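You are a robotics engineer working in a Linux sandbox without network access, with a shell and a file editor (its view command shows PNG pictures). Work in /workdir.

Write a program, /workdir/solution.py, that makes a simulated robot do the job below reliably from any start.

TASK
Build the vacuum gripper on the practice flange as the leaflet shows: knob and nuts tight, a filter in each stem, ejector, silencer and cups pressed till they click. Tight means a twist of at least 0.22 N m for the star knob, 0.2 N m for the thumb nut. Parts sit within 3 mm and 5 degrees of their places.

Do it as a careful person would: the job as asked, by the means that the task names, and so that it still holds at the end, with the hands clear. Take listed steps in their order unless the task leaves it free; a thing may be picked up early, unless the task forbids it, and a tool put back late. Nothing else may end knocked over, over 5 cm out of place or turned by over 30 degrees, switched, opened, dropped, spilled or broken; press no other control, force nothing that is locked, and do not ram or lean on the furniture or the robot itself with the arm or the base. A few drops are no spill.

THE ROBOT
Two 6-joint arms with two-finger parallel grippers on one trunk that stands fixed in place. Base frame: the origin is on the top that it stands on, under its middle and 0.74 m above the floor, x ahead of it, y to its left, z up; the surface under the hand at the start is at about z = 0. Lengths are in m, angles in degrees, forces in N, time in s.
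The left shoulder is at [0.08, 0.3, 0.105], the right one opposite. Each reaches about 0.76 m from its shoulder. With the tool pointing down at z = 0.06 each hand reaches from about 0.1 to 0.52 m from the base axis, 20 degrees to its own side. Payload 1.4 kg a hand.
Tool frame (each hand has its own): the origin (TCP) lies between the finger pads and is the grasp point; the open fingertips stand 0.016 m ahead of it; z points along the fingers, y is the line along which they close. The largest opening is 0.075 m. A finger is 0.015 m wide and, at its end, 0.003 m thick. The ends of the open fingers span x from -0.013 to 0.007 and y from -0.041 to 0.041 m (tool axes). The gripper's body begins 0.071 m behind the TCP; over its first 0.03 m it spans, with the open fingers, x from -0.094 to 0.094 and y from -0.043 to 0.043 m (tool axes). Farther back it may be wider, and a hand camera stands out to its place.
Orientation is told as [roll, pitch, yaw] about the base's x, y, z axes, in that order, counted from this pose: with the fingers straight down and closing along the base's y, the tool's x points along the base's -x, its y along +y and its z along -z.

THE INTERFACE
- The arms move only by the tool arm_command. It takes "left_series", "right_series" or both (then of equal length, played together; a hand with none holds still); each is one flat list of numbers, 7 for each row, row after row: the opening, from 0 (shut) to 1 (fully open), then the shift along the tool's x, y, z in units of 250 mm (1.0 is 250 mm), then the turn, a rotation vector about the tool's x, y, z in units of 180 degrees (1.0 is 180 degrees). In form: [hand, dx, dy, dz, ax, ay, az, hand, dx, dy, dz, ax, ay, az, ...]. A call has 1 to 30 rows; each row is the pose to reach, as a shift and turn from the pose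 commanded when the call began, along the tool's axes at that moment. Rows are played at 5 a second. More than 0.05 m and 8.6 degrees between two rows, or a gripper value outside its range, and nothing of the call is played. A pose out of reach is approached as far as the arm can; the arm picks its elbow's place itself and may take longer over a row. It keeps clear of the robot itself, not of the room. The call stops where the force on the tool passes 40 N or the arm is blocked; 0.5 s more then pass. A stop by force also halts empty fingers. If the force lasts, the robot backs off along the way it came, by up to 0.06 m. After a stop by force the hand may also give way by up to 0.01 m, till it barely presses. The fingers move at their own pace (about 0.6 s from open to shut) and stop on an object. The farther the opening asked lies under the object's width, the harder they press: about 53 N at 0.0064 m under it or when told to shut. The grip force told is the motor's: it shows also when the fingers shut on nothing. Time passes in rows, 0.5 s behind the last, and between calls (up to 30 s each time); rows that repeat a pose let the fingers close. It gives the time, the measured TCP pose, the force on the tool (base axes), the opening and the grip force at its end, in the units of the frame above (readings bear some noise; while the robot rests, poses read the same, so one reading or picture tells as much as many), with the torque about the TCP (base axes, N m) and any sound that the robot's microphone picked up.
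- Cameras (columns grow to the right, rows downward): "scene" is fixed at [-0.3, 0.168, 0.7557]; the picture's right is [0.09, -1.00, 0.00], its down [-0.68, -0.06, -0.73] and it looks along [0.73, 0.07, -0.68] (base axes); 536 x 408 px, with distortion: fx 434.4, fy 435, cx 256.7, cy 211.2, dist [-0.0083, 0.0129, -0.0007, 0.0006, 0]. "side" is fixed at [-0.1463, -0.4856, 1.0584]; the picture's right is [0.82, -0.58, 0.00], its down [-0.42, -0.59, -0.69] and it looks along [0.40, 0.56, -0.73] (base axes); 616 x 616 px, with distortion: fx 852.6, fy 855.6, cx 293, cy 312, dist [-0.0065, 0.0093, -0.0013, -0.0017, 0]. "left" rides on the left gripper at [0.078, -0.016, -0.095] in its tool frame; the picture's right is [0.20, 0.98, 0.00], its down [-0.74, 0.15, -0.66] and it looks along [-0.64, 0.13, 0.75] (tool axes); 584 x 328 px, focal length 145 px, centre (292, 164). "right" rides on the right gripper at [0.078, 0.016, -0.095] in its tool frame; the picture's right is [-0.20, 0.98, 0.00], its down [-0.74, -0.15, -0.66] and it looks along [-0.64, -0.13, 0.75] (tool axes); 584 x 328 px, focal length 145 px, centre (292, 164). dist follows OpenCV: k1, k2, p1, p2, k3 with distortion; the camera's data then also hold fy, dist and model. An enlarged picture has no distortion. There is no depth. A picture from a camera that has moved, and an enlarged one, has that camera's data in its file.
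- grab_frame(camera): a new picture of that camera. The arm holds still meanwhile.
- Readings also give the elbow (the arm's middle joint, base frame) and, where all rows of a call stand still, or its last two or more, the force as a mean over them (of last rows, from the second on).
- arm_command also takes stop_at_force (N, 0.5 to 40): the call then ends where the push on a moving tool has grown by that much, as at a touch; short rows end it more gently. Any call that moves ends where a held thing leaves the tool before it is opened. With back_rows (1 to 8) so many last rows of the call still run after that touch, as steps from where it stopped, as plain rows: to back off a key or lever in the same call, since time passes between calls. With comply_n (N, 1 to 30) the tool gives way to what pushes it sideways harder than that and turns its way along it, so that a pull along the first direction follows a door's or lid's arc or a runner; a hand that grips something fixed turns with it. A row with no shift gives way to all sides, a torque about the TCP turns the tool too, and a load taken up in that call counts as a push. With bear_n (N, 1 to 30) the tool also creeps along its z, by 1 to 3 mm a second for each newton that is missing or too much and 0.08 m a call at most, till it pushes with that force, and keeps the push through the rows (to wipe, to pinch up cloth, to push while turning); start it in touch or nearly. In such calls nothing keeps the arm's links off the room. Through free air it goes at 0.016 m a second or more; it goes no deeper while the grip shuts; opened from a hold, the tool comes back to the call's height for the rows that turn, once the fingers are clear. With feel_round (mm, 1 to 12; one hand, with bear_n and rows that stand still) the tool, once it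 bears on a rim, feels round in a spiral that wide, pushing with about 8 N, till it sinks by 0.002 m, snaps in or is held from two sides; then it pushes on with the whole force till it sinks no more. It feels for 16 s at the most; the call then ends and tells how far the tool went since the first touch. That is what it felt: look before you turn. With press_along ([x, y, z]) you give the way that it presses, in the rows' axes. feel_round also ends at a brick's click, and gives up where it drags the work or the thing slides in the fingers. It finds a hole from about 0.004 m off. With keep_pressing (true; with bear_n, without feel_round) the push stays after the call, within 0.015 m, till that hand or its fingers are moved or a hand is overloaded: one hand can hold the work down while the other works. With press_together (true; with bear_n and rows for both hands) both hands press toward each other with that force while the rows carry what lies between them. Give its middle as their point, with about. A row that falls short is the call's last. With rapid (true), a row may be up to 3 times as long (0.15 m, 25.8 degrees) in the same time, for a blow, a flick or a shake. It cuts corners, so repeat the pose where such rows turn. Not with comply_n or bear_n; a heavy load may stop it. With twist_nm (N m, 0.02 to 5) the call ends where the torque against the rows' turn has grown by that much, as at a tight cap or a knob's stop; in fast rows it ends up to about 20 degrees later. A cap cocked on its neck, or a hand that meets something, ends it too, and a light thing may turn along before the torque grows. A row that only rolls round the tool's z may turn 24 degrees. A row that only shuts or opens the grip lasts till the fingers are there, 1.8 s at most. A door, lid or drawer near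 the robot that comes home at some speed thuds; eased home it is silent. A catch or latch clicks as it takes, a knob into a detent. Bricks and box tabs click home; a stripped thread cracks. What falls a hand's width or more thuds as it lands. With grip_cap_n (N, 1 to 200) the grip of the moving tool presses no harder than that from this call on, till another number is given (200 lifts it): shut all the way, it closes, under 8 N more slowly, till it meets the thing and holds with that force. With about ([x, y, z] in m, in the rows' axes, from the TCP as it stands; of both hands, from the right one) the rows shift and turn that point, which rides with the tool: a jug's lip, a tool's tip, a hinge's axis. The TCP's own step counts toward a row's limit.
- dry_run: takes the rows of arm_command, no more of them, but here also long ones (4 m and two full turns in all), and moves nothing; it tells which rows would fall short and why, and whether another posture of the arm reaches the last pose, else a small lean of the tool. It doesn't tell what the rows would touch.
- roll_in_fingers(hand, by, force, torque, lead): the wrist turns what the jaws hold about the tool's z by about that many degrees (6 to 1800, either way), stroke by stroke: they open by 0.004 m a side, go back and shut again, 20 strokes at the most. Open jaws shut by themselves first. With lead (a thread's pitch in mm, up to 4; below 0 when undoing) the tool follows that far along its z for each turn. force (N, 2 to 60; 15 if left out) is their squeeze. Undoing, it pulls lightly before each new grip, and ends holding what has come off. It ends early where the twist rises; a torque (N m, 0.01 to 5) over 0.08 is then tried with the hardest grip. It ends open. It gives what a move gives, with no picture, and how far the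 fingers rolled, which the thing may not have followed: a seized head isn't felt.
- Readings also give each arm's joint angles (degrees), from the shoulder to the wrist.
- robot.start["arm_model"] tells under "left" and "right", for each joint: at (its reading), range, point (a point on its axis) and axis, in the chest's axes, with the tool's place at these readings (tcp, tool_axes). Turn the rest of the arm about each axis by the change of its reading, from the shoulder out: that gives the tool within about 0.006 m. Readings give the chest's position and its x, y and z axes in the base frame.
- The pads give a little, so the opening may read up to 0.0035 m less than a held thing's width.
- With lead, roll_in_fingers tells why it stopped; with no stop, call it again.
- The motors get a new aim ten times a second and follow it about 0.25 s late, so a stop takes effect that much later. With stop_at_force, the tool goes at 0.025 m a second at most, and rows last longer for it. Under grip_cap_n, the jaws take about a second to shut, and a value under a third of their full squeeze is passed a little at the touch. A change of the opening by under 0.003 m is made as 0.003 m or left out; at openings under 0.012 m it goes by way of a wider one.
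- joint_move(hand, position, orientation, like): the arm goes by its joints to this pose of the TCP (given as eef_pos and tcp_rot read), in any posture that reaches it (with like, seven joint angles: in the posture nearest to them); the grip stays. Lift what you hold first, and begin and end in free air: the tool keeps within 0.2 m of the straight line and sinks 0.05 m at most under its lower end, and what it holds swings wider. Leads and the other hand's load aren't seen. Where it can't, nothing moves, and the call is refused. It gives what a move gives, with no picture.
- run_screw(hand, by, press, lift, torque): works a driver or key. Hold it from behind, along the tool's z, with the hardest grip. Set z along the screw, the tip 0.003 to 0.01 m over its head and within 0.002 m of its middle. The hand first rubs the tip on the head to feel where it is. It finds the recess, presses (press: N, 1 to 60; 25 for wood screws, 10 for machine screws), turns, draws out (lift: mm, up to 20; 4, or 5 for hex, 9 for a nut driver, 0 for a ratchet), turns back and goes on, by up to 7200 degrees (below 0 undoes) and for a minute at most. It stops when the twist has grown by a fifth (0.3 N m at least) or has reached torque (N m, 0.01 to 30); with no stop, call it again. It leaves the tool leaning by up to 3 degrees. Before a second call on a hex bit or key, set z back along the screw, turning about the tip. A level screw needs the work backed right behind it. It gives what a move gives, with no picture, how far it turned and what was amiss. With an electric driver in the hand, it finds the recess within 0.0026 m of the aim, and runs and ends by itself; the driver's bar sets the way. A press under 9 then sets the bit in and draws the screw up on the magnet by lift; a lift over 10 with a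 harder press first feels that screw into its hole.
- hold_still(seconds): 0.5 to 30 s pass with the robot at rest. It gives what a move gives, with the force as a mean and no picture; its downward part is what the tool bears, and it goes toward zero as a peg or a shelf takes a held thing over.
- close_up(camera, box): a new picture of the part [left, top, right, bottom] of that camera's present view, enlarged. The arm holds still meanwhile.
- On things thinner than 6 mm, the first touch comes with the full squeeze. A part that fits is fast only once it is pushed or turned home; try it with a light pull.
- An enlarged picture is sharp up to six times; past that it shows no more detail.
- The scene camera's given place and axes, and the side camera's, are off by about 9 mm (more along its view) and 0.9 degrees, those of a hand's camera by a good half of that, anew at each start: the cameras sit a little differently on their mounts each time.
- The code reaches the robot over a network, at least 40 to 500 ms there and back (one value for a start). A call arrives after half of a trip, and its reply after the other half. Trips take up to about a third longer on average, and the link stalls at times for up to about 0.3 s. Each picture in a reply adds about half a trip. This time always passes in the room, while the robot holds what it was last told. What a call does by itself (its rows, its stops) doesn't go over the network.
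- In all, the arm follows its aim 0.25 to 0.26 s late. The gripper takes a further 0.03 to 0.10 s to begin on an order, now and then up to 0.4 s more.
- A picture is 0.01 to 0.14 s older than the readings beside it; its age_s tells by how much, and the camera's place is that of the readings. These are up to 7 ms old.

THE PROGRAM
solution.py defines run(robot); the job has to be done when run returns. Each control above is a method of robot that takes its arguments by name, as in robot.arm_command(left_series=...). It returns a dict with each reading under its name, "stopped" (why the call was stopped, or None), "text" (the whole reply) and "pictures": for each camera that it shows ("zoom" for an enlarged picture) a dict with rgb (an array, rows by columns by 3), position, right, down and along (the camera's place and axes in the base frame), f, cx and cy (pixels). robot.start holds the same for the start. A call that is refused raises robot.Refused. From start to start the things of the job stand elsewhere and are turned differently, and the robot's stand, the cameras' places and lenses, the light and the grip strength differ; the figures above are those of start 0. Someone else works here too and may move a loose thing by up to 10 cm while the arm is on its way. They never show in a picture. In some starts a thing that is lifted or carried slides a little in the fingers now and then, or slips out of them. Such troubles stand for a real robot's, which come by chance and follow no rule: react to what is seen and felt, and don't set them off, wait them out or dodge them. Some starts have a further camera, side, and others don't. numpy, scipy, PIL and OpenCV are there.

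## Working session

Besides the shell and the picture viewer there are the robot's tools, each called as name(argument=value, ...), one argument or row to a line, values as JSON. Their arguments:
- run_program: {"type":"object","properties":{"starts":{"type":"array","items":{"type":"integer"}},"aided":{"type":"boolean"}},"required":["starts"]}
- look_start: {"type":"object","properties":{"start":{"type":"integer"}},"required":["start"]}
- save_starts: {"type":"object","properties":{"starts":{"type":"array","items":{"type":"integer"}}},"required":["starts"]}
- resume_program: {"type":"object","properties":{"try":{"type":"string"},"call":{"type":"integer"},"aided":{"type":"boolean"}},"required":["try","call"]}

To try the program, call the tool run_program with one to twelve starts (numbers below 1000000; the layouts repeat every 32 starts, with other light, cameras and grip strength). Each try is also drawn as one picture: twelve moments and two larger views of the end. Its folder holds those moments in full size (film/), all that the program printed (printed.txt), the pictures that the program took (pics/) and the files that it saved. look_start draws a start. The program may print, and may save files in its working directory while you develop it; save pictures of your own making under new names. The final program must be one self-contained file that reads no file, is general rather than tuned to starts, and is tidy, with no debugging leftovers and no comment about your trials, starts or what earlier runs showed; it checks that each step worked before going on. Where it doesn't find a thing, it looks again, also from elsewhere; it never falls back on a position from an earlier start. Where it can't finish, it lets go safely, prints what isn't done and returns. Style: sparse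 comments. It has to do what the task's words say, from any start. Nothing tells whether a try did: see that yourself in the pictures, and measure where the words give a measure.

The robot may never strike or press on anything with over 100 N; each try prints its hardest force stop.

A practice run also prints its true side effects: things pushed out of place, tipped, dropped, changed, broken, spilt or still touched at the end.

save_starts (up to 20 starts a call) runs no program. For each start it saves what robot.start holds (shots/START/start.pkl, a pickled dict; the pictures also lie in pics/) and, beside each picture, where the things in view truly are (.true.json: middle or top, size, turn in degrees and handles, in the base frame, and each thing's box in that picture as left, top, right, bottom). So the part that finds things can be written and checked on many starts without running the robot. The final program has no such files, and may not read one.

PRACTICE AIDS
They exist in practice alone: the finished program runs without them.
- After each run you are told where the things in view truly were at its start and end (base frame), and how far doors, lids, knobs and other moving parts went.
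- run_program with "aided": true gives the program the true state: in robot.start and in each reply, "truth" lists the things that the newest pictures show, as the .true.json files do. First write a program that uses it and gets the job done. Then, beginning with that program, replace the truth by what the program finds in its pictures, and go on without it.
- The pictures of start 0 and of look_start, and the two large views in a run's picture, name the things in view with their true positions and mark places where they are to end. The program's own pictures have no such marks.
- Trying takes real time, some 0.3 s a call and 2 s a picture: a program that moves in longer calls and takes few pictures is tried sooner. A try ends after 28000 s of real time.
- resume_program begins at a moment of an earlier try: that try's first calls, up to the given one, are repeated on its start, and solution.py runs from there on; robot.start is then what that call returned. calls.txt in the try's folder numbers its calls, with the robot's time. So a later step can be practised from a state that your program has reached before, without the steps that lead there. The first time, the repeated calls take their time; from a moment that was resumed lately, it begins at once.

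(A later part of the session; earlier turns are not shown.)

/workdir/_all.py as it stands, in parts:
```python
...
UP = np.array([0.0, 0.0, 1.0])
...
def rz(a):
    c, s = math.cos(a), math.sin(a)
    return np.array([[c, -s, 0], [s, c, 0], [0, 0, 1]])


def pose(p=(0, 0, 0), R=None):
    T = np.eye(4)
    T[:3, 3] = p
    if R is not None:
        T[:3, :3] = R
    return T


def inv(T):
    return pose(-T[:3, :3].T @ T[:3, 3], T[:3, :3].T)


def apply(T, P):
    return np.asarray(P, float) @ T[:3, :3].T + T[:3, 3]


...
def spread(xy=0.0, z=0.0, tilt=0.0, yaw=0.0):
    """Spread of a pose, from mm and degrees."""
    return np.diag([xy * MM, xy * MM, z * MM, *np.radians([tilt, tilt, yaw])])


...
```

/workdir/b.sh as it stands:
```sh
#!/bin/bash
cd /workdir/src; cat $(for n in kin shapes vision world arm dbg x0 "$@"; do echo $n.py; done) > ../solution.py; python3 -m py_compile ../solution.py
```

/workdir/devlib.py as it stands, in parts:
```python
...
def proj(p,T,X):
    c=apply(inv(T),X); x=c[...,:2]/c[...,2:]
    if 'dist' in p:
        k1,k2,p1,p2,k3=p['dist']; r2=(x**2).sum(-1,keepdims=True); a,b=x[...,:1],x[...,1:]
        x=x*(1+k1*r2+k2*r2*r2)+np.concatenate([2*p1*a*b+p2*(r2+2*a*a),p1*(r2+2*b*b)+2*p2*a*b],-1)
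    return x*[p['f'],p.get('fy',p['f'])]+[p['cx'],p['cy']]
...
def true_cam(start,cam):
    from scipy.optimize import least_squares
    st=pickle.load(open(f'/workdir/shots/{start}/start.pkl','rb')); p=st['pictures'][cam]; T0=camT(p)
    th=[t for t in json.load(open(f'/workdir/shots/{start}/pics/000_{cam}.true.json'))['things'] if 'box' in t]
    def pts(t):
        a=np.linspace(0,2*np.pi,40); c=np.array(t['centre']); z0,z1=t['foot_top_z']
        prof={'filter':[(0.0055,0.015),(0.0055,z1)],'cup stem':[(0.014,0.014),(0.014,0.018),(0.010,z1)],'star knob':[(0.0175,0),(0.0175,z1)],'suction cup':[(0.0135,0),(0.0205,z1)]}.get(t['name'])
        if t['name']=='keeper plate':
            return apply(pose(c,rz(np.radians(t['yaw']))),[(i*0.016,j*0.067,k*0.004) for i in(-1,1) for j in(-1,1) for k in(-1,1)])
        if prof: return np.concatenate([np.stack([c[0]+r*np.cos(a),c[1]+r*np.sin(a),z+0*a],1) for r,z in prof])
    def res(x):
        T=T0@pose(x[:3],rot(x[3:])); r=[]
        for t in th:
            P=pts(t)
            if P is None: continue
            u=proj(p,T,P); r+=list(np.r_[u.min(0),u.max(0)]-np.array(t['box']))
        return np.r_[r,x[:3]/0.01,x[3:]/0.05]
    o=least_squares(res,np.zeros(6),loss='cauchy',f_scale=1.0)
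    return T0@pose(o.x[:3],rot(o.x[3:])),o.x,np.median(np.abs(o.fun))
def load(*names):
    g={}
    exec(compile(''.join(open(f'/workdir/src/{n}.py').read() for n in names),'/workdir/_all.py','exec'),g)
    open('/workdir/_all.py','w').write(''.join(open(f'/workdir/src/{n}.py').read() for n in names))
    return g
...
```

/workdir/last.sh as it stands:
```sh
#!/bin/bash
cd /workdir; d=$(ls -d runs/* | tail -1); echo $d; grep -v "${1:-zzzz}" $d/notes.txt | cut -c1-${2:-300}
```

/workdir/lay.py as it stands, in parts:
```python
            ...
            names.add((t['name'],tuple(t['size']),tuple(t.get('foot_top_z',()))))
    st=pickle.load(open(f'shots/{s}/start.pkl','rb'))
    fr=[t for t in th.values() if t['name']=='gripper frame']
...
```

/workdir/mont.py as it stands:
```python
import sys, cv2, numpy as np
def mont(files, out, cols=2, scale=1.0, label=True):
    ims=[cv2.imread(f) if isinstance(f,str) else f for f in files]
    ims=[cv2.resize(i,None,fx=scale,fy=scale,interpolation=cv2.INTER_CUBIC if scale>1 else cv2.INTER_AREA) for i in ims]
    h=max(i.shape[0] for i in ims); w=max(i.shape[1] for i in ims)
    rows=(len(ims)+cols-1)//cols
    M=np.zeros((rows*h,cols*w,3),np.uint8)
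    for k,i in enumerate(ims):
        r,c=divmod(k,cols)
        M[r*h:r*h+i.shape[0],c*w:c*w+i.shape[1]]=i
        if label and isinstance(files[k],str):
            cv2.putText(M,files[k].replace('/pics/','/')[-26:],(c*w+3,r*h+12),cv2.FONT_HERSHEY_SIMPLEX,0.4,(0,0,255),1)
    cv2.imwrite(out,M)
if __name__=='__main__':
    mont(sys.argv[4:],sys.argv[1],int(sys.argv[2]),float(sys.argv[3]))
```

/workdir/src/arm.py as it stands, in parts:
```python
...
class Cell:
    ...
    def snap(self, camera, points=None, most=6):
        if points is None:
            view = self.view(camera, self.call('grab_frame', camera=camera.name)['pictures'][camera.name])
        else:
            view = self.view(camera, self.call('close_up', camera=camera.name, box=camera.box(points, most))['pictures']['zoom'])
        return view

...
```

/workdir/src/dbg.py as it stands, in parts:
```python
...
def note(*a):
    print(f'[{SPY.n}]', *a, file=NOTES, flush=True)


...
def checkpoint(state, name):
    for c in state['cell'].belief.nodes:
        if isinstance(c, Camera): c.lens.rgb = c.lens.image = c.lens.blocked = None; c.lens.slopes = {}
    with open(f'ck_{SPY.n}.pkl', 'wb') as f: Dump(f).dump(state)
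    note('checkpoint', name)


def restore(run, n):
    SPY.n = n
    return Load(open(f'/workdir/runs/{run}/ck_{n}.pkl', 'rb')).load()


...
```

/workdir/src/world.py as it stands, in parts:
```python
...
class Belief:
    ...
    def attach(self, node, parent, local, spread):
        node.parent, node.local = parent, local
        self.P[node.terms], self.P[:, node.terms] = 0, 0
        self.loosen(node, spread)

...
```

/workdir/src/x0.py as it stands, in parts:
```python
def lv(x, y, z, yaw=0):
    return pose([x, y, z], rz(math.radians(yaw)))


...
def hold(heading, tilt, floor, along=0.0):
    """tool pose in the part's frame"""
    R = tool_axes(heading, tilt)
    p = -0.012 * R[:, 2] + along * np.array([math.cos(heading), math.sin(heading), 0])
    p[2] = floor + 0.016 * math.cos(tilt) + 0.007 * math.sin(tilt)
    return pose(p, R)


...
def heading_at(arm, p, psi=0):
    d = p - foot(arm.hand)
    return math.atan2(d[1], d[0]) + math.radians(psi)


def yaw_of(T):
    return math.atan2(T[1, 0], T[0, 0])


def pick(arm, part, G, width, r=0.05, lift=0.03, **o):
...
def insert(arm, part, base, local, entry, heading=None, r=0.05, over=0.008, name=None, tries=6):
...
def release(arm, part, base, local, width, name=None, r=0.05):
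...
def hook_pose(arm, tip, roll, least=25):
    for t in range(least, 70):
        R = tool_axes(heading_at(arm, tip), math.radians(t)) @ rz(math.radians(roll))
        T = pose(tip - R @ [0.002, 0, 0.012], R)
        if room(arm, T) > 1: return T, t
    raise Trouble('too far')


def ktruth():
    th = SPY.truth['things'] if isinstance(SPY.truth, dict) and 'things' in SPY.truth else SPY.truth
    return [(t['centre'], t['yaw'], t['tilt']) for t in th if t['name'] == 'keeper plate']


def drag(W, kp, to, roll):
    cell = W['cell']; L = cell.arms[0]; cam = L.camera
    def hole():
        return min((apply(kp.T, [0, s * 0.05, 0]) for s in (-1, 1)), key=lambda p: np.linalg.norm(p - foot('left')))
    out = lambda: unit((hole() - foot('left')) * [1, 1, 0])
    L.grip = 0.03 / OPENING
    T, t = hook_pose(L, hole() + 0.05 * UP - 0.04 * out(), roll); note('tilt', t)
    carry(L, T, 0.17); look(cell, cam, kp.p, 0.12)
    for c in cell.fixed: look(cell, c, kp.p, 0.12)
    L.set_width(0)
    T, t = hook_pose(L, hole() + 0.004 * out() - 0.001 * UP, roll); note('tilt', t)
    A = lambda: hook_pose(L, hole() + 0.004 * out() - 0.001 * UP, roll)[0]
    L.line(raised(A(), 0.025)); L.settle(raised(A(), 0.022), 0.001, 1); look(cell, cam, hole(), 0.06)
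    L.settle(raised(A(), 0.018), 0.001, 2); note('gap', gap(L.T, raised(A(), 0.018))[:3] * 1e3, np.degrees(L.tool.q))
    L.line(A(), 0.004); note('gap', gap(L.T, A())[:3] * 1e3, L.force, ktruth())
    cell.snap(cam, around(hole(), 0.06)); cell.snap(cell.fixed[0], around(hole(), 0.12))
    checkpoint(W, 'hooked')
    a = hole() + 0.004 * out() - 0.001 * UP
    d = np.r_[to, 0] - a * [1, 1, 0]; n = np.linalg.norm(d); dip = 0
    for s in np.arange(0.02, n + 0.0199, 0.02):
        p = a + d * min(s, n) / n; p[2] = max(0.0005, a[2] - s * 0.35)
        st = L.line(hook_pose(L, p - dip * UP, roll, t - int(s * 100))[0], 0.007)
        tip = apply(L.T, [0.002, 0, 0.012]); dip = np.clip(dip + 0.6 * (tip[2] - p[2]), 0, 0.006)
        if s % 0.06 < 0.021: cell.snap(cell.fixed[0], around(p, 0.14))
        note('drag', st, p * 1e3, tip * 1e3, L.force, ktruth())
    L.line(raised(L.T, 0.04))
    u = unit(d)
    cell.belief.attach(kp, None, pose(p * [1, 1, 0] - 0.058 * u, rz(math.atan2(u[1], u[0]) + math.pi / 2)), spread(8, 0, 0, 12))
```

resume_program(
  try="023_start0",
  call=229,
  aided=true,
)

```text
start 0: the program ran to its end; ended at 558 s after 5 calls; force stops 0; side effects: none; picture: runs/027_start0/film.png
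truly, at the start (base frame, m): gripper frame middle [0.612, 0.511, 0.02], turned -167.0 degrees; cup stem middle [0.458, 0.109, 0.029], turned -120.0 degrees; filter middle [0.414, 0.134, 0.016], turned -120.0 degrees; cup stem middle [0.434, 0.067, 0.029], turned -120.0 degrees; filter middle [0.39, 0.092, 0.016], turned -120.0 degrees; cup stem middle [0.41, 0.026, 0.029], turned -120.0 degrees; filter middle [0.367, 0.05, 0.016], turned -120.0 degrees; cup stem middle [0.386, -0.016, 0.029], turned -120.0 degrees; filter middle [0.343, 0.009, 0.016], turned -120.0 degrees; keeper plate middle [0.754, 0.437, 0.016], turned -47.0 degrees; keeper plate middle [0.803, 0.384, 0.016], turned -47.0 degrees; star knob middle [0.214, 0.264, 0.008], turned -124.0 degrees; suction cup middle [0.334, 0.231, 0.018], turned -146.0 degrees; suction cup middle [0.301, 0.128, 0.018], turned -155.0 degrees; suction cup middle [0.226, 0.064, 0.018], turned -155.0 degrees; suction cup middle [0.169, -0.046, 0.018], turned -143.0 degrees
truly, at the end (base frame, m): gripper frame middle [0.451, 0.26, 0.062], turned -135.0 degrees; cup stem middle [0.478, 0.357, 0.073], turned -86.0 degrees; filter middle [0.414, 0.134, 0.016], turned -120.0 degrees; cup stem middle [0.548, 0.286, 0.073], turned -89.0 degrees; filter middle [0.39, 0.092, 0.016], turned -120.0 degrees; cup stem middle [0.426, 0.163, 0.073], turned -102.0 degrees; filter middle [0.367, 0.05, 0.016], turned -120.0 degrees; cup stem middle [0.355, 0.234, 0.073], turned -88.0 degrees; filter middle [0.343, 0.009, 0.016], turned -120.0 degrees; keeper plate middle [0.754, 0.437, 0.016], turned -47.0 degrees; keeper plate middle [0.803, 0.384, 0.016], turned -47.0 degrees; star knob middle [0.451, 0.26, 0.066], turned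 -148.0 degrees; suction cup middle [0.334, 0.231, 0.018], turned -146.0 degrees; suction cup middle [0.301, 0.128, 0.018], turned -155.0 degrees; suction cup middle [0.226, 0.064, 0.018], turned -155.0 degrees; suction cup middle [0.169, -0.046, 0.018], turned -143.0 degrees
Traceback (most recent call last):
  File "solution.py", line 978, in run
    main(SPY)
    ~~~~^^^^^
  File "solution.py", line 1234, in main
    drag(W, kp, (0.47, 0.52), 60)
    ~~~~^^^^^^^^^^^^^^^^^^^^^^^^^
  File "solution.py", line 1210, in drag
    L.line(raised(A(), 0.025)); L.settle(raised(A(), 0.022), 0.001, 1); look(cell, cam, hole(), 0.06)
    ~~~~~~^^^^^^^^^^^^^^^^^^^^
  File "solution.py", line 821, in line
    start, goal = self.tool.model(self.aim), self.joints(T)
                                             ~~~~~~~~~~~^^^
  File "solution.py", line 791, in joints
    raise Trouble('a pose lies out of reach')
<run_path>.Trouble: a pose lies out of reach

calls 234 real 5
```

```bash
cd /workdir && ./last.sh "zzz" 200
```

```text
runs/027_start0
[229] tilt 36
[231] look  left [('keeper', 0.86, 250), ('keeper', 0.8, 245)] x2 1.5
[232] look  side [('keeper', 0.76, 41), ('keeper', 0.87, 249)] x2 2.4
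[233] look  scene [('keeper', 0.15, 223), ('keeper', 0.53, 45), ('stem', 0.73, 73)] x2 3.3
[234] tilt 43
```

```bash
cd /workdir && python3 - <<'E'
s=open('src/x0.py').read()
s=s.replace("""    T, t = hook_pose(L, hole() + 0.004 * out() - 0.001 * UP, roll); note('tilt', t)
    A = lambda: hook_pose(L, hole() + 0.004 * out() - 0.001 * UP, roll)[0]""","""    T, t = hook_pose(L, hole() + 0.008 * out() + 0.025 * UP, roll); note('tilt', t)
    A = lambda: hook_pose(L, hole() + 0.004 * out() - 0.001 * UP, roll, t)[0]""")
open('src/x0.py','w').write(s)
E
./b.sh e2
```

```text
(no output)
```

resume_program(
  try="023_start0",
  call=229,
  aided=true,
)

```text
start 0: the program ran to its end; ended at 750 s after 149 calls; force stops 0; side effects: none; picture: runs/028_start0/film.png
truly, at the start (base frame, m): gripper frame middle [0.612, 0.511, 0.02], turned -167.0 degrees; cup stem middle [0.458, 0.109, 0.029], turned -120.0 degrees; filter middle [0.414, 0.134, 0.016], turned -120.0 degrees; cup stem middle [0.434, 0.067, 0.029], turned -120.0 degrees; filter middle [0.39, 0.092, 0.016], turned -120.0 degrees; cup stem middle [0.41, 0.026, 0.029], turned -120.0 degrees; filter middle [0.367, 0.05, 0.016], turned -120.0 degrees; cup stem middle [0.386, -0.016, 0.029], turned -120.0 degrees; filter middle [0.343, 0.009, 0.016], turned -120.0 degrees; keeper plate middle [0.754, 0.437, 0.016], turned -47.0 degrees; keeper plate middle [0.803, 0.384, 0.016], turned -47.0 degrees; star knob middle [0.214, 0.264, 0.008], turned -124.0 degrees; suction cup middle [0.334, 0.231, 0.018], turned -146.0 degrees; suction cup middle [0.301, 0.128, 0.018], turned -155.0 degrees; suction cup middle [0.226, 0.064, 0.018], turned -155.0 degrees; suction cup middle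 [0.169, -0.046, 0.018], turned -143.0 degrees
truly, at the end (base frame, m): gripper frame middle [0.451, 0.26, 0.062], turned -135.0 degrees; cup stem middle [0.478, 0.357, 0.073], turned -86.0 degrees; filter middle [0.414, 0.134, 0.016], turned -120.0 degrees; cup stem middle [0.548, 0.286, 0.073], turned -89.0 degrees; filter middle [0.39, 0.092, 0.016], turned -120.0 degrees; cup stem middle [0.426, 0.163, 0.073], turned -102.0 degrees; filter middle [0.367, 0.05, 0.016], turned -120.0 degrees; cup stem middle [0.355, 0.234, 0.073], turned -88.0 degrees; filter middle [0.343, 0.009, 0.016], turned -120.0 degrees; keeper plate middle [0.532, 0.54, 0.004], turned -106.0 degrees; keeper plate middle [0.529, 0.505, 0.004], turned -106.0 degrees; star knob middle [0.451, 0.26, 0.066], turned -148.0 degrees; suction cup middle [0.334, 0.231, 0.018], turned -146.0 degrees; suction cup middle [0.301, 0.128, 0.018], turned -155.0 degrees; suction cup middle [0.226, 0.064, 0.018], turned -155.0 degrees; suction cup middle [0.169, -0.046, 0.018], turned -143.0 degrees
calls 378 real 149
```

```bash
cd /workdir && ./last.sh "zzz" 200
```

```text
runs/028_start0
[229] tilt 36
[231] look  left [('keeper', 0.86, 250), ('keeper', 0.8, 246)] x2 1.5
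[232] look  side [('keeper', 0.79, 39), ('keeper', 0.86, 249)] x2 2.4
[233] look  scene [('keeper', 0.12, 226), ('keeper', 0.53, 43), ('stem', 0.72, 72)] x2 3.3
[234] tilt 45
[237] look  left [('keeper', 0.8, 249), ('keeper', 0.8, 235)] x2 14.7
[239] gap [-0.07 -1.15 -0.24] [  4.99  57.09  50.37  22.78   2.85 -57.53]
[240] gap [-3.33 -0.63 -2.76] [0.9 0.4 2.4] [([0.754, 0.438, 0.028], -44.0, 21), ([0.805, 0.385, 0.016], -48.0, 0)]
[242] checkpoint hooked
[244] drag None [703.82 413.32   4.  ] [704.45 412.1    4.25] [ 1.5 -1.2 -0.2] [([0.744, 0.431, 0.019], -56.0, 8), ([0.805, 0.385, 0.016], -48.0, 0)]
[245] drag None [685.63 421.62   0.5 ] [687.97 419.72   3.59] [ 0.5 -1.5  0.5] [([0.728, 0.438, 0.017], -56.0, 7), ([0.805, 0.385, 0.016], -48.0, 0)]
[247] drag None [667.43 429.92   0.5 ] [672.25 429.2    3.72] [ 0.5 -0.2 -0.4] [([0.713, 0.45, 0.011], -52.0, 18), ([0.805, 0.385, 0.016], -48.0, 0)]
[249] drag None [649.24 438.22   0.5 ] [654.73 436.43   3.2 ] [-0.1  0.2  0.2] [([0.703, 0.455, 0.004], -57.0, 0), ([0.805, 0.385, 0.016], -48.0, 0)]
[250] drag None [631.04 446.52   0.5 ] [635.58 447.52   2.65] [0.9 0.2 0.7] [([0.688, 0.462, 0.004], -64.0, 0), ([0.805, 0.385, 0.016], -48.0, 0)]
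[252] drag None [612.85 454.83   0.5 ] [620.94 454.84   2.7 ] [ 1.6 -0.4  1.5] [([0.674, 0.466, 0.004], -67.0, 0), ([0.805, 0.385, 0.016], -48.0, 0)]
[254] drag None [594.65 463.13   0.5 ] [601.42 464.6    2.81] [1.5 0.4 2.4] [([0.655, 0.473, 0.004], -70.0, 0), ([0.805, 0.385, 0.016], -48.0, 0)]
[255] drag None [576.45 471.43   0.5 ] [586.73 471.26   2.36] [ 2.1 -0.6  2.1] [([0.641, 0.478, 0.004], -72.0, 0), ([0.805, 0.385, 0.016], -48.0, 0)]
[257] drag None [558.26 479.73   0.5 ] [571.38 478.94   2.27] [ 1.2 -0.7  1.6] [([0.627, 0.483, 0.004], -74.0, 0), ([0.805, 0.385, 0.016], -48.0, 0)]
[259] drag None [540.06 488.03   0.5 ] [550.59 489.03   2.12] [2.3 1.  2.1] [([0.606, 0.492, 0.004], -76.0, 0), ([0.805, 0.385, 0.016], -48.0, 0)]
[260] drag None [521.87 496.34   0.5 ] [535.21 496.73   1.96] [1.5 0.6 0.3] [([0.591, 0.497, 0.004], -78.0, 0), ([0.805, 0.385, 0.016], -48.0, 0)]
[262] drag None [503.67 504.64   0.5 ] [518.72 505.49   1.75] [ 1.4 -1.5  0.9] [([0.575, 0.503, 0.004], -81.0, 0), ([0.805, 0.385, 0.016], -48.0, 0)]
[264] drag None [485.48 512.94   0.5 ] [496.79 514.53   1.68] [ 1.8 -0.5  1.7] [([0.554, 0.509, 0.004], -84.0, 0), ([0.805, 0.385, 0.016], -48.0, 0)]
[265] drag None [470.  520.    0.5] [483.4  521.35   0.99] [ 0.  -1.5  1.3] [([0.541, 0.513, 0.004], -87.0, 0), ([0.805, 0.385, 0.016], -48.0, 0)]
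[266] checkpoint dragged
[269] look  left [('keeper', 0.46, 250)] x2 16.7
[270] look  left [('keeper', 0.56, 250)] x2 5.8
[272] look  left [('keeper', 0.42, 265)] x2 21.5
[274] look  left [('keeper', 0.48, 258)] x2 14.2
[278] look  left [('keeper', 0.45, 252)] x2 7.2
[278] gap [-0.07 -0.65 -1.65] [0.2 0.1 0.3]
[279] grabbed keeper width 0.0 force 37.6 [ 4.5 -0.  20. ] [156.   0. -90.]
[280] look  left [('keeper', 0.47, 165)] x2 11.5
[281] lifted [ 0.  -0.7 -0.7] 0.0
[283] look  left [('keeper', 0.09, 184)] x2 4.6
[283] [ 4.5  0.1 23.3] [156.7   0.  -90.8]
[283] checkpoint keeper held
[285] look  left [('frame', 0.85, 358), ('flange', 0.97, 179), ('keeper', 0.07, 185), ('knob', 0.58, 114), ('cup', 1.0, 13)] x2 7.8
[288] look  left [('frame', 0.96, 158), ('flange', 0.33, 3), ('keeper', 0.01, 176), ('knob', 0.61, 115), ('stem', 1.0, 1)] x2 3.4
[290] try [ 0.   0.7 41.7] [ 0.2  0.2 -0. ] -> [ 1.3 -0.2 22.6] [-0.2 -0.2 -0.1] [0.  0.7 0.2]
[291] push 20 [ 1.5 -0.1 16.4] [-0.1 -0.2 -0.2] [ 0.9 -0.2  0.1] [ 0.01 -0.02 -0.02]
[292] push 14 [ 1.5 -0.7  9.6] [-0.2 -0.3 -0.1] [ 1.3 -0.2 -0.4] [-0.03  0.01 -0.01]
[293] push 8 [ 1.4 -0.5  9.1] [-0.1 -0.1 -0.2] [1.  0.2 4. ] [-0.01  0.02  0.03]
[294] push 2 [ 1.5 -0.4  8.2] [0.3 0.2 0. ] [-0.2 -0.2  4. ] [ 0.    0.05 -0.01]
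[295] push -4 [ 1.1 -0.8  7.5] [0.4 0.2 0.1] [0.2 0.2 8.3] [ 0.02  0.05 -0.01]
[296] look  left [('frame', 0.96, 160), ('flange', 0.65, 49), ('keeper', 0.03, 138), ('knob', 0.66, 116), ('stem', 0.71, 94)] x2 13.7
[296] [ 1.6  1.3 10.4] [0.4 0.2 0.1] []
[300] look  left [('frame', 0.9, 235), ('flange', 0.95, 171), ('keeper', 0.22, 194), ('knob', 0.63, 115), ('stem', 0.78, 101)] x2 4.8
[300] released [-0.1 -0.1 -1.6] [ 0.1 -0.  -0.1] []
[300] checkpoint keeper on
[300] tilt 45
[302] look  left [('keeper', 0.82, 250)] x2 9.4
[303] look  side [('keeper', 0.0, 0)] x2 0.0
[304] look  scene [('keeper', 0.39, 185)] x2 0.9
[305] tilt 57
[308] look  left [('keeper', 0.84, 212)] x2 11.5
[309] gap [-0.24  0.02  0.23] [  0.11  61.    51.65   5.54   2.98 -58.47]
[310] gap [-3.22 -0.54 -6.  ] [0.8 0.9 1.3] [([0.533, 0.513, 0.004], -86.0, 0), ([0.805, 0.387, 0.018], -43.0, 4)]
[312] checkpoint hooked
[314] drag None [754.22 361.12   4.  ] [756.67 361.32   3.87] [ 0.1 -0.7  0.4] [([0.533, 0.513, 0.004], -86.0, 0), ([0.794, 0.374, 0.02], -63.0, 12)]
[315] drag None [736.77 370.88   0.5 ] [740.63 368.81   3.7 ] [-0.1 -2.   1.7] [([0.533, 0.513, 0.004], -86.0, 0), ([0.78, 0.379, 0.018], -66.0, 9)]
[317] drag None [719.31 380.64   0.5 ] [723.89 378.75   3.3 ] [ 2.  -0.4  0.3] [([0.533, 0.513, 0.004], -86.0, 0), ([0.767, 0.383, 0.017], -74.0, 9)]
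[319] drag None [701.85 390.39   0.5 ] [706.65 388.44   2.85] [ 1.5 -0.7  1.1] [([0.533, 0.513, 0.004], -86.0, 0), ([0.753, 0.382, 0.015], -86.0, 10)]
[320] drag None [684.39 400.15   0.5 ] [691.88 397.13   2.29] [0.8 0.  1.6] [([0.533, 0.513, 0.004], -86.0, 0), ([0.739, 0.385, 0.013], -92.0, 9)]
[322] drag None [666.94 409.91   0.5 ] [677.04 407.24   1.94] [ 1.9 -0.8  1. ] [([0.533, 0.513, 0.004], -86.0, 0), ([0.724, 0.389, 0.012], -98.0, 8)]
[324] drag None [649.48 419.67   0.5 ] [659.54 417.5    1.67] [ 2.1 -0.5  1.1] [([0.533, 0.513, 0.004], -86.0, 0), ([0.705, 0.395, 0.011], -103.0, 8)]
[325] drag None [632.02 429.43   0.5 ] [642.51 427.74   1.27] [ 0.5 -0.5  0.2] [([0.533, 0.513, 0.004], -86.0, 0), ([0.688, 0.402, 0.01], -108.0, 8)]
[327] drag None [614.56 439.19   0.5 ] [622.03 439.61   1.22] [-0.1  0.   0.7] [([0.533, 0.513, 0.004], -86.0, 0), ([0.67, 0.412, 0.004], -111.0, 0)]
[329] drag None [597.11 448.95   0.5 ] [603.66 451.38   1.03] [ 1.4 -0.4  1.8] [([0.533, 0.513, 0.004], -86.0, 0), ([0.652, 0.424, 0.004], -111.0, 0)]
[330] drag None [579.65 458.71   0.5 ] [586.31 460.66   0.4 ] [ 0.2 -0.6  0.5] [([0.533, 0.513, 0.004], -86.0, 0), ([0.635, 0.432, 0.004], -112.0, 0)]
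[332] drag None [562.19 468.46   0.5 ] [566.92 470.76   0.35] [ 0.6 -0.1  0.5] [([0.533, 0.513, 0.004], -86.0, 0), ([0.616, 0.442, 0.004], -112.0, 0)]
[334] drag None [544.73 478.22   0.5 ] [552.19 480.41  -0.3 ] [ 0.1 -0.6 -0.6] [([0.533, 0.513, 0.004], -86.0, 0), ([0.601, 0.451, 0.004], -112.0, 0)]
[335] drag None [527.28 487.98   0.5 ] [533.77 491.09  -0.71] [1.5 0.1 0.7] [([0.531, 0.52, 0.004], -88.0, 0), ([0.583, 0.462, 0.004], -112.0, 0)]
[337] drag None [509.82 497.74   0.5 ] [517.32 499.89  -0.89] [ 1.  -0.7  0.7] [([0.53, 0.527, 0.004], -93.0, 0), ([0.567, 0.471, 0.004], -112.0, 0)]
[339] drag None [492.36 507.5    0.5 ] [497.77 509.16  -1.1 ] [ 1.2 -0.4  0.2] [([0.53, 0.532, 0.004], -98.0, 0), ([0.548, 0.481, 0.004], -110.0, 0)]
[340] drag None [474.9  517.26   0.5 ] [481.9  517.03  -1.38] [ 0.5 -0.6  0.7] [([0.53, 0.534, 0.004], -101.0, 0), ([0.533, 0.489, 0.004], -109.0, 0)]
[342] drag None [470.  520.    0.5] [472.96 521.99   1.53] [-1.7 -1.9 -0.6] [([0.53, 0.536, 0.004], -103.0, 0), ([0.524, 0.494, 0.004], -110.0, 0)]
[343] checkpoint dragged
[346] look  left [('keeper', 0.73, 227)] x2 19.1
[347] look  left [('keeper', 0.76, 228)] x2 3.1
[349] look  left [('keeper', 0.11, 93), ('keeper', 0.82, 264), ('stem', 1.0, 2), ('stem', 0.84, 31)] x2 11.6
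[351] look  left [('keeper', 0.87, 259)] x2 2.7
[355] look  left [('keeper', 0.9, 249), ('stem', 0.0, 0)] x2 9.8
[355] gap [-3.87 -2.59 -5.11] [-0.4 -0.5  0.1]
[356] grabbed keeper width 0.0 force 40.6 [ 7.9 -0.  21.8] [155.3   0.  -90. ]
[357] look  left [('keeper', 0.09, 201)] x2 1.8
[358] lifted [-0.4  0.5  0. ] 0.0
[360] look  left [('keeper', 0.14, 58), ('keeper', 0.06, 200), ('stem', 0.89, 9)] x2 2.9
[360] [ 7.9 -0.  21.8] [155.3   0.  -90. ]
[360] checkpoint keeper held
[362] look  left [('frame', 0.94, 264), ('flange', 0.97, 203), ('keeper', 0.13, 175), ('keeper', 0.12, 195), ('knob', 0.68, 115)] x2 2.1
[365] look  left [('frame', 0.95, 203), ('flange', 0.84, 146), ('keeper', 0.06, 107), ('keeper', 0.16, 187), ('knob', 0.63, 115)] x2 9.8
[368] try [ 0.3 -0.4 39.8] [-0.1 -0.1  0.2] -> [-0.1  0.9 27.1] [0.1 0.2 0.1] [-0.9  1.   0. ]
[369] push 20 [-0.2  0.1 20.2] [-0.   0.1  0.1] [0.4 0.1 0.4] [ 0.04 -0.01  0.01]
[370] push 14 [ 0.3  0.  14.8] [0.1 0.2 0.1] [0.1 0.8 0.8] [0.02 0.04 0.02]
[371] push 8 [ 0.6 -0.1 12.5] [0.1 0.2 0.1] [-0.5  0.3  6.1] [ 0.07  0.04 -0.01]
[372] push 2 [ 0.6  0.  11.9] [ 0.8 -0.1 -0.1] [-1.1  0.   7.7] [0.06 0.12 0.01]
[373] push -4 [ 1.2  0.2 11.5] [ 1.3  0.3 -0.1] [-1.4  0.5  9.6] [ 0.07  0.07 -0.02]
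[374] look  left [('frame', 0.94, 190), ('flange', 0.71, 153), ('keeper', 0.09, 91), ('keeper', 0.18, 137), ('knob', 0.63, 115)] x2 6.7
[374] [ 0.4  1.1 13. ] [ 1.5  0.2 -0.3] []
[378] look  left [('frame', 0.95, 293), ('flange', 0.87, 202), ('keeper', 0.08, 116), ('keeper', 0.32, 179), ('knob', 0.67, 115)] x2 3.0
[378] released [-0.1  0.   0. ] [-0.  -0.   0.1] []
[378] checkpoint keeper on
```

```bash
cd /workdir && cat >> src/x0.py <<'E'


def put_keeper(W, kp, s):
    cell = W['cell']; L = cell.arms[0]; cam = L.camera; fr = W['frame']
    cell.snap(cell.fixed[0])
    c, yaw, _ = min([k for k in ktruth() if k[0][2] < 0.006], key=lambda k: np.linalg.norm(k[0] - kp.p))
    cell.belief.attach(kp, None, lv(c[0], c[1], 0, yaw), spread(2, 0, 0, 2))
    h = yaw_of(kp.T) + math.pi / 2; way = math.pi / 2
    if math.cos(h - heading_at(L, kp.p)) < 0: way = -way
    pick(L, kp, hold(way, math.radians(24), 0.001), 0.05, 0.075)
    checkpoint(W, 'keeper held')
    local = pose([s * 0.087, 0, 0.020], rz(0 if way > 0 else math.pi))
    insert(L, kp, fr, local, 0.036, None, 0.08, 0.004, 'keeper plate')
    release(L, kp, fr, local, 0.046, 'keeper plate', 0.07)
    checkpoint(W, 'keeper on')
E
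cat > src/e2.py <<'E'


def main(robot):
    W = restore('028_start0', 266)
    put_keeper(W, W['k1'], -1)
    drag(W, W['k2'], (0.47, 0.52), 60)
    checkpoint(W, 'dragged')
    put_keeper(W, W['k2'], 1)
E
./b.sh e2
```

```text
(no output)
```

resume_program(
  try="028_start0",
  call=266,
  aided=true,
)

```text
start 0: the program ran to its end; ended at 747 s after 108 calls; force stops 0; side effects: none; picture: runs/029_start0/film.png
truly, at the start (base frame, m): gripper frame middle [0.612, 0.511, 0.02], turned -167.0 degrees; cup stem middle [0.458, 0.109, 0.029], turned -120.0 degrees; filter middle [0.414, 0.134, 0.016], turned -120.0 degrees; cup stem middle [0.434, 0.067, 0.029], turned -120.0 degrees; filter middle [0.39, 0.092, 0.016], turned -120.0 degrees; cup stem middle [0.41, 0.026, 0.029], turned -120.0 degrees; filter middle [0.367, 0.05, 0.016], turned -120.0 degrees; cup stem middle [0.386, -0.016, 0.029], turned -120.0 degrees; filter middle [0.343, 0.009, 0.016], turned -120.0 degrees; keeper plate middle [0.754, 0.437, 0.016], turned -47.0 degrees; keeper plate middle [0.803, 0.384, 0.016], turned -47.0 degrees; star knob middle [0.214, 0.264, 0.008], turned -124.0 degrees; suction cup middle [0.334, 0.231, 0.018], turned -146.0 degrees; suction cup middle [0.301, 0.128, 0.018], turned -155.0 degrees; suction cup middle [0.226, 0.064, 0.018], turned -155.0 degrees; suction cup middle [0.169, -0.046, 0.018], turned -143.0 degrees
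truly, at the end (base frame, m): gripper frame middle [0.451, 0.26, 0.062], turned -135.0 degrees; cup stem middle [0.478, 0.356, 0.073], turned -86.0 degrees; filter middle [0.414, 0.134, 0.016], turned -120.0 degrees; cup stem middle [0.549, 0.286, 0.073], turned -90.0 degrees; filter middle [0.39, 0.092, 0.016], turned -120.0 degrees; cup stem middle [0.425, 0.163, 0.073], turned -102.0 degrees; filter middle [0.367, 0.05, 0.016], turned -120.0 degrees; cup stem middle [0.355, 0.234, 0.073], turned -88.0 degrees; filter middle [0.343, 0.009, 0.016], turned -120.0 degrees; keeper plate middle [0.513, 0.32, 0.066], turned -135.0 degrees; keeper plate middle [0.389, 0.199, 0.066], turned -135.0 degrees; star knob middle [0.451, 0.26, 0.066], turned -148.0 degrees; suction cup middle [0.334, 0.231, 0.018], turned -146.0 degrees; suction cup middle [0.301, 0.128, 0.018], turned -155.0 degrees; suction cup middle [0.226, 0.064, 0.018], turned -155.0 degrees; suction cup middle [0.169, -0.046, 0.018], turned -143.0 degrees
calls 374 real 109
```

```bash
cd /workdir && ./last.sh "drag" 200
```

```text
runs/029_start0
[269] look  left [('keeper', 0.89, 263)] x2 2.1
[271] look  left [('keeper', 0.92, 259)] x2 0.5
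[275] look  left [('keeper', 0.87, 250)] x2 2.4
[275] gap [-1.1  -2.42  1.89] [ 1.  -0.2 -1.3]
[276] grabbed keeper width 0.0328 force 53.3 [ 2.9 -0.  16.5] [156.   0. -90.]
[277] look  left [('keeper', 0.87, 211)] x2 1.4
[278] lifted [ 0.1 -0.4 -0.8] 0.0328
[280] look  left [('keeper', 0.82, 212)] x2 0.3
[280] [ 3.4  0.  16.7] [156.    0.1 -89.5]
[280] checkpoint keeper held
[282] look  left [('frame', 0.87, 372), ('flange', 0.96, 184), ('keeper', 0.76, 212), ('knob', 0.57, 115), ('cup', 0.0, 2)] x2 4.4
[285] look  left [('frame', 0.98, 166), ('flange', 0.43, 7), ('keeper', 0.85, 209), ('knob', 0.55, 116), ('stem', 0.8, 5)] x2 3.8
[288] try [ 0.1  0.9 42.7] [-0.1 -0.1 -0. ] -> [-0.2 -0.3 24.4] [0. 0. 0.] [0.4 0.8 1.4]
[289] push 20 [ 0.7  0.1 16. ] [-0.1  0.   0. ] [ 1.  -0.1 -0.1] [0.02 0.   0.03]
[290] push 14 [ 0.6 -0.2  9.7] [-0.1  0.   0. ] [ 0.   0.5 -0.1] [0. 0. 0.]
[291] push 8 [ 0.2 -0.4  5.6] [0.  0.1 0.1] [ 0.6 -0.1  0. ] [-0.03  0.    0.02]
[292] push 2 [ 0.3 -0.3 -0.6] [ 0.   0.1 -0. ] [ 0.4 -0.4  0.5] [0.05 0.1  0.04]
[293] push -4 [ 0.3 -0.3 -1. ] [ 0.   0.2 -0. ] [-0.3  0.4  1.3] [ 0.1   0.14 -0.03]
[294] look  left [('frame', 0.95, 168), ('flange', 0.77, 81), ('keeper', 0.8, 115), ('keeper', 0.69, 249), ('knob', 0.63, 115)] x2 2.2
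[294] [ 0.1  1.5 -0.4] [ 0.3  0.1 -0.1] [([0.513, 0.321, 0.066], -135.0, 0, [0.062, 0.071])]
[298] look  left [('frame', 0.95, 237), ('flange', 0.88, 179), ('keeper', 0.81, 187), ('knob', 0.61, 116), ('stem', 0.85, 101)] x2 3.1
[298] released [-0.   0.4 -0.1] [-0.1 -0.2  0.2] [([0.513, 0.32, 0.066], -135.0, 0, [0.062, 0.07])]
[298] checkpoint keeper on
[298] tilt 46
[300] look  left [('keeper', 0.82, 250)] x2 6.5
[301] look  side [('keeper', 1.0, 12)] x2 33.6
[302] look  scene [('keeper', 0.31, 186)] x2 0.7
[303] tilt 57
[306] look  left [('keeper', 0.85, 212)] x2 6.2
[308] gap [-0.74  0.13 -0.62] [  0.21  61.22  51.01   5.82   2.95 -58.3 ]
[309] gap [-2.53  0.1  -3.17] [-0.5 -0.5  1.3] [([0.513, 0.32, 0.066], -135.0, 0), ([0.804, 0.385, 0.025], -45.0, 15)]
[311] checkpoint hooked
[345] look  left [('keeper', 0.29, 78), ('keeper', 0.91, 264), ('stem', 0.8, 5), ('stem', 0.74, 31)] x2 3.5
[347] look  left [('keeper', 0.92, 258)] x2 2.1
[351] look  left [('keeper', 0.86, 250)] x2 3.6
[351] gap [ 0.11 -1.89  1.71] [ 0.  -0.6  0.2]
[352] grabbed keeper width 0.0328 force 53.5 [-0.4 -0.  18.7] [156.4   0.  -90. ]
[353] look  left [('keeper', 0.83, 209)] x2 2.3
[354] lifted [-0.4 -0.6 -1. ] 0.0328
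[356] look  left [('keeper', 0.29, 31), ('keeper', 0.81, 210), ('stem', 0.83, 6)] x2 1.1
[356] [ 1.   0.1 18. ] [156.2  -0.1 -89.7]
[356] checkpoint keeper held
[358] look  left [('frame', 0.91, 280), ('flange', 0.96, 209), ('keeper', 0.6, 176), ('keeper', 0.73, 210), ('knob', 0.62, 115)] x2 2.2
[361] look  left [('frame', 0.89, 197), ('flange', 0.81, 131), ('keeper', 0.46, 108), ('keeper', 0.85, 203), ('knob', 0.67, 115)] x2 8.1
[364] try [-0.3 -1.1 41.1] [-0.1  0.   0.2] -> [ 0.1 -0.1 26.8] [-0.1 -0.  -0.2] [0.1 0.6 0.1]
[365] push 20 [-0.7  0.1 19. ] [0.1 0.1 0.1] [ 1.4  0.4 -0.7] [0.   0.   0.01]
[366] push 14 [ 0.2  0.2 14.9] [ 0. -0.  0.] [ 1.  -0.7  0.1] [ 0.04 -0.01 -0.03]
[367] push 8 [-0.8 -0.7  8.9] [ 0.2 -0.  -0.1] [ 0.7 -0.4  0.3] [0.   0.02 0.04]
[368] push 2 [ 0.8 -0.5  1.9] [ 0.1 -0.  -0.2] [-0.6  0.  -1.5] [-0.01  0.04  0.02]
[369] push -4 [ 0.4 -1.2 -1.1] [ 0.1 -0.  -0.1] [ 0.1 -0.1  3.7] [0.03 0.1  0.03]
[370] look  left [('frame', 0.9, 189), ('flange', 0.74, 187), ('keeper', 0.55, 91), ('keeper', 0.84, 107), ('knob', 0.59, 115)] x2 1.6
[370] [ 0.2 -0.3 -0.2] [ 0.1 -0.1 -0.1] [([0.513, 0.32, 0.066], -135.0, 0, [0.062, 0.07]), ([0.389, 0.199, 0.066], -135.0, 0, [0.062, 0.07])]
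[374] look  left [('frame', 0.93, 288), ('flange', 0.78, 212), ('keeper', 0.5, 113), ('keeper', 0.83, 173), ('knob', 0.63, 115)] x2 4.3
[374] released [ 0.1 -0.  -0.7] [ 0.  -0.1  0. ] [([0.513, 0.32, 0.066], -135.0, 0, [0.062, 0.07]), ([0.389, 0.199, 0.066], -135.0, 0, [0.062, 0.07])]
[374] checkpoint keeper on
```

```bash
cd /workdir && cat > t.py <<'E'
from devlib import *
lay=pickle.load(open('lay.pkl','rb'))
ims=[]
for s in (0,3,6,13,21,27):
    st=pickle.load(open(f'shots/{s}/start.pkl','rb')); print(s,lay[s]['flange'],list(lay[s]['cams']))
    fl=lay[s]['flange']; F=pose([fl[0],fl[1],0],rz(fl[2] if abs(fl[2])<7 else math.radians(fl[2])))
    p=st['pictures']['scene']; T=lay[s]['cams']['scene']; im=cv2.resize(p['rgb'][:,:,::-1].copy(),None,fx=1.2,fy=1.2)
    def line(P,c): 
        P=np.array(P,float); P=np.concatenate([np.linspace(a,b,8) for a,b in zip(P,P[1:])]); P=apply(F,P); P=P[apply(inv(T),P)[:,2]>0.1]
        cv2.polylines(im,[(proj(p,T,P)*1.2).astype(np.int32)],False,c,1)
    line([(-0.21,0.22,0),(0.21,0.22,0),(0.21,0.37,0.26),(-0.21,0.37,0.26),(-0.21,0.22,0)],(0,0,255))
    line([(-0.6,0.42,0),(0.6,0.42,0)],(255,0,0))
    line([(0.6,-0.4,0),(-0.6,-0.4,0),(-0.6,0.42,0)],(0,160,0))
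    cv2.putText(im,str(s),(10,30),0,1,(0,0,255),2); ims.append(im)
cv2.imwrite('v/a.png',np.vstack([np.hstack(ims[:3]),np.hstack(ims[3:])]))
E
rm -f v/*.png; python3 t.py
```

```text
0 [[-0.7059  0.7083  0.      0.4518]
 [-0.7083 -0.7059  0.      0.2606]
 [ 0.      0.      1.      0.    ]
 [ 0.      0.      0.      1.    ]] ['side', 'scene']Traceback (most recent call last):
  File "/workdir/t.py", line 6, in <module>
    fl=lay[s]['flange']; F=pose([fl[0],fl[1],0],rz(fl[2] if abs(fl[2])<7 else math.radians(fl[2])))
                                                            ^^^^^^^^^^^^
ValueError: The truth value of an array with more than one element is ambiguous. Use a.any() or a.all()
```

View /workdir/v/a.png

```text
The path /workdir/v/a.png does not exist. Please provide a valid path.
```

```bash
cd /workdir && sed -i "s/; print(s,lay\[s\]\['flange'\],list(lay\[s\]\['cams'\]))//; s/fl=lay\[s\]\['flange'\]; F=.*/F=lay[s]['flange']/" t.py && python3 t.py
```

```text
(no output)
```

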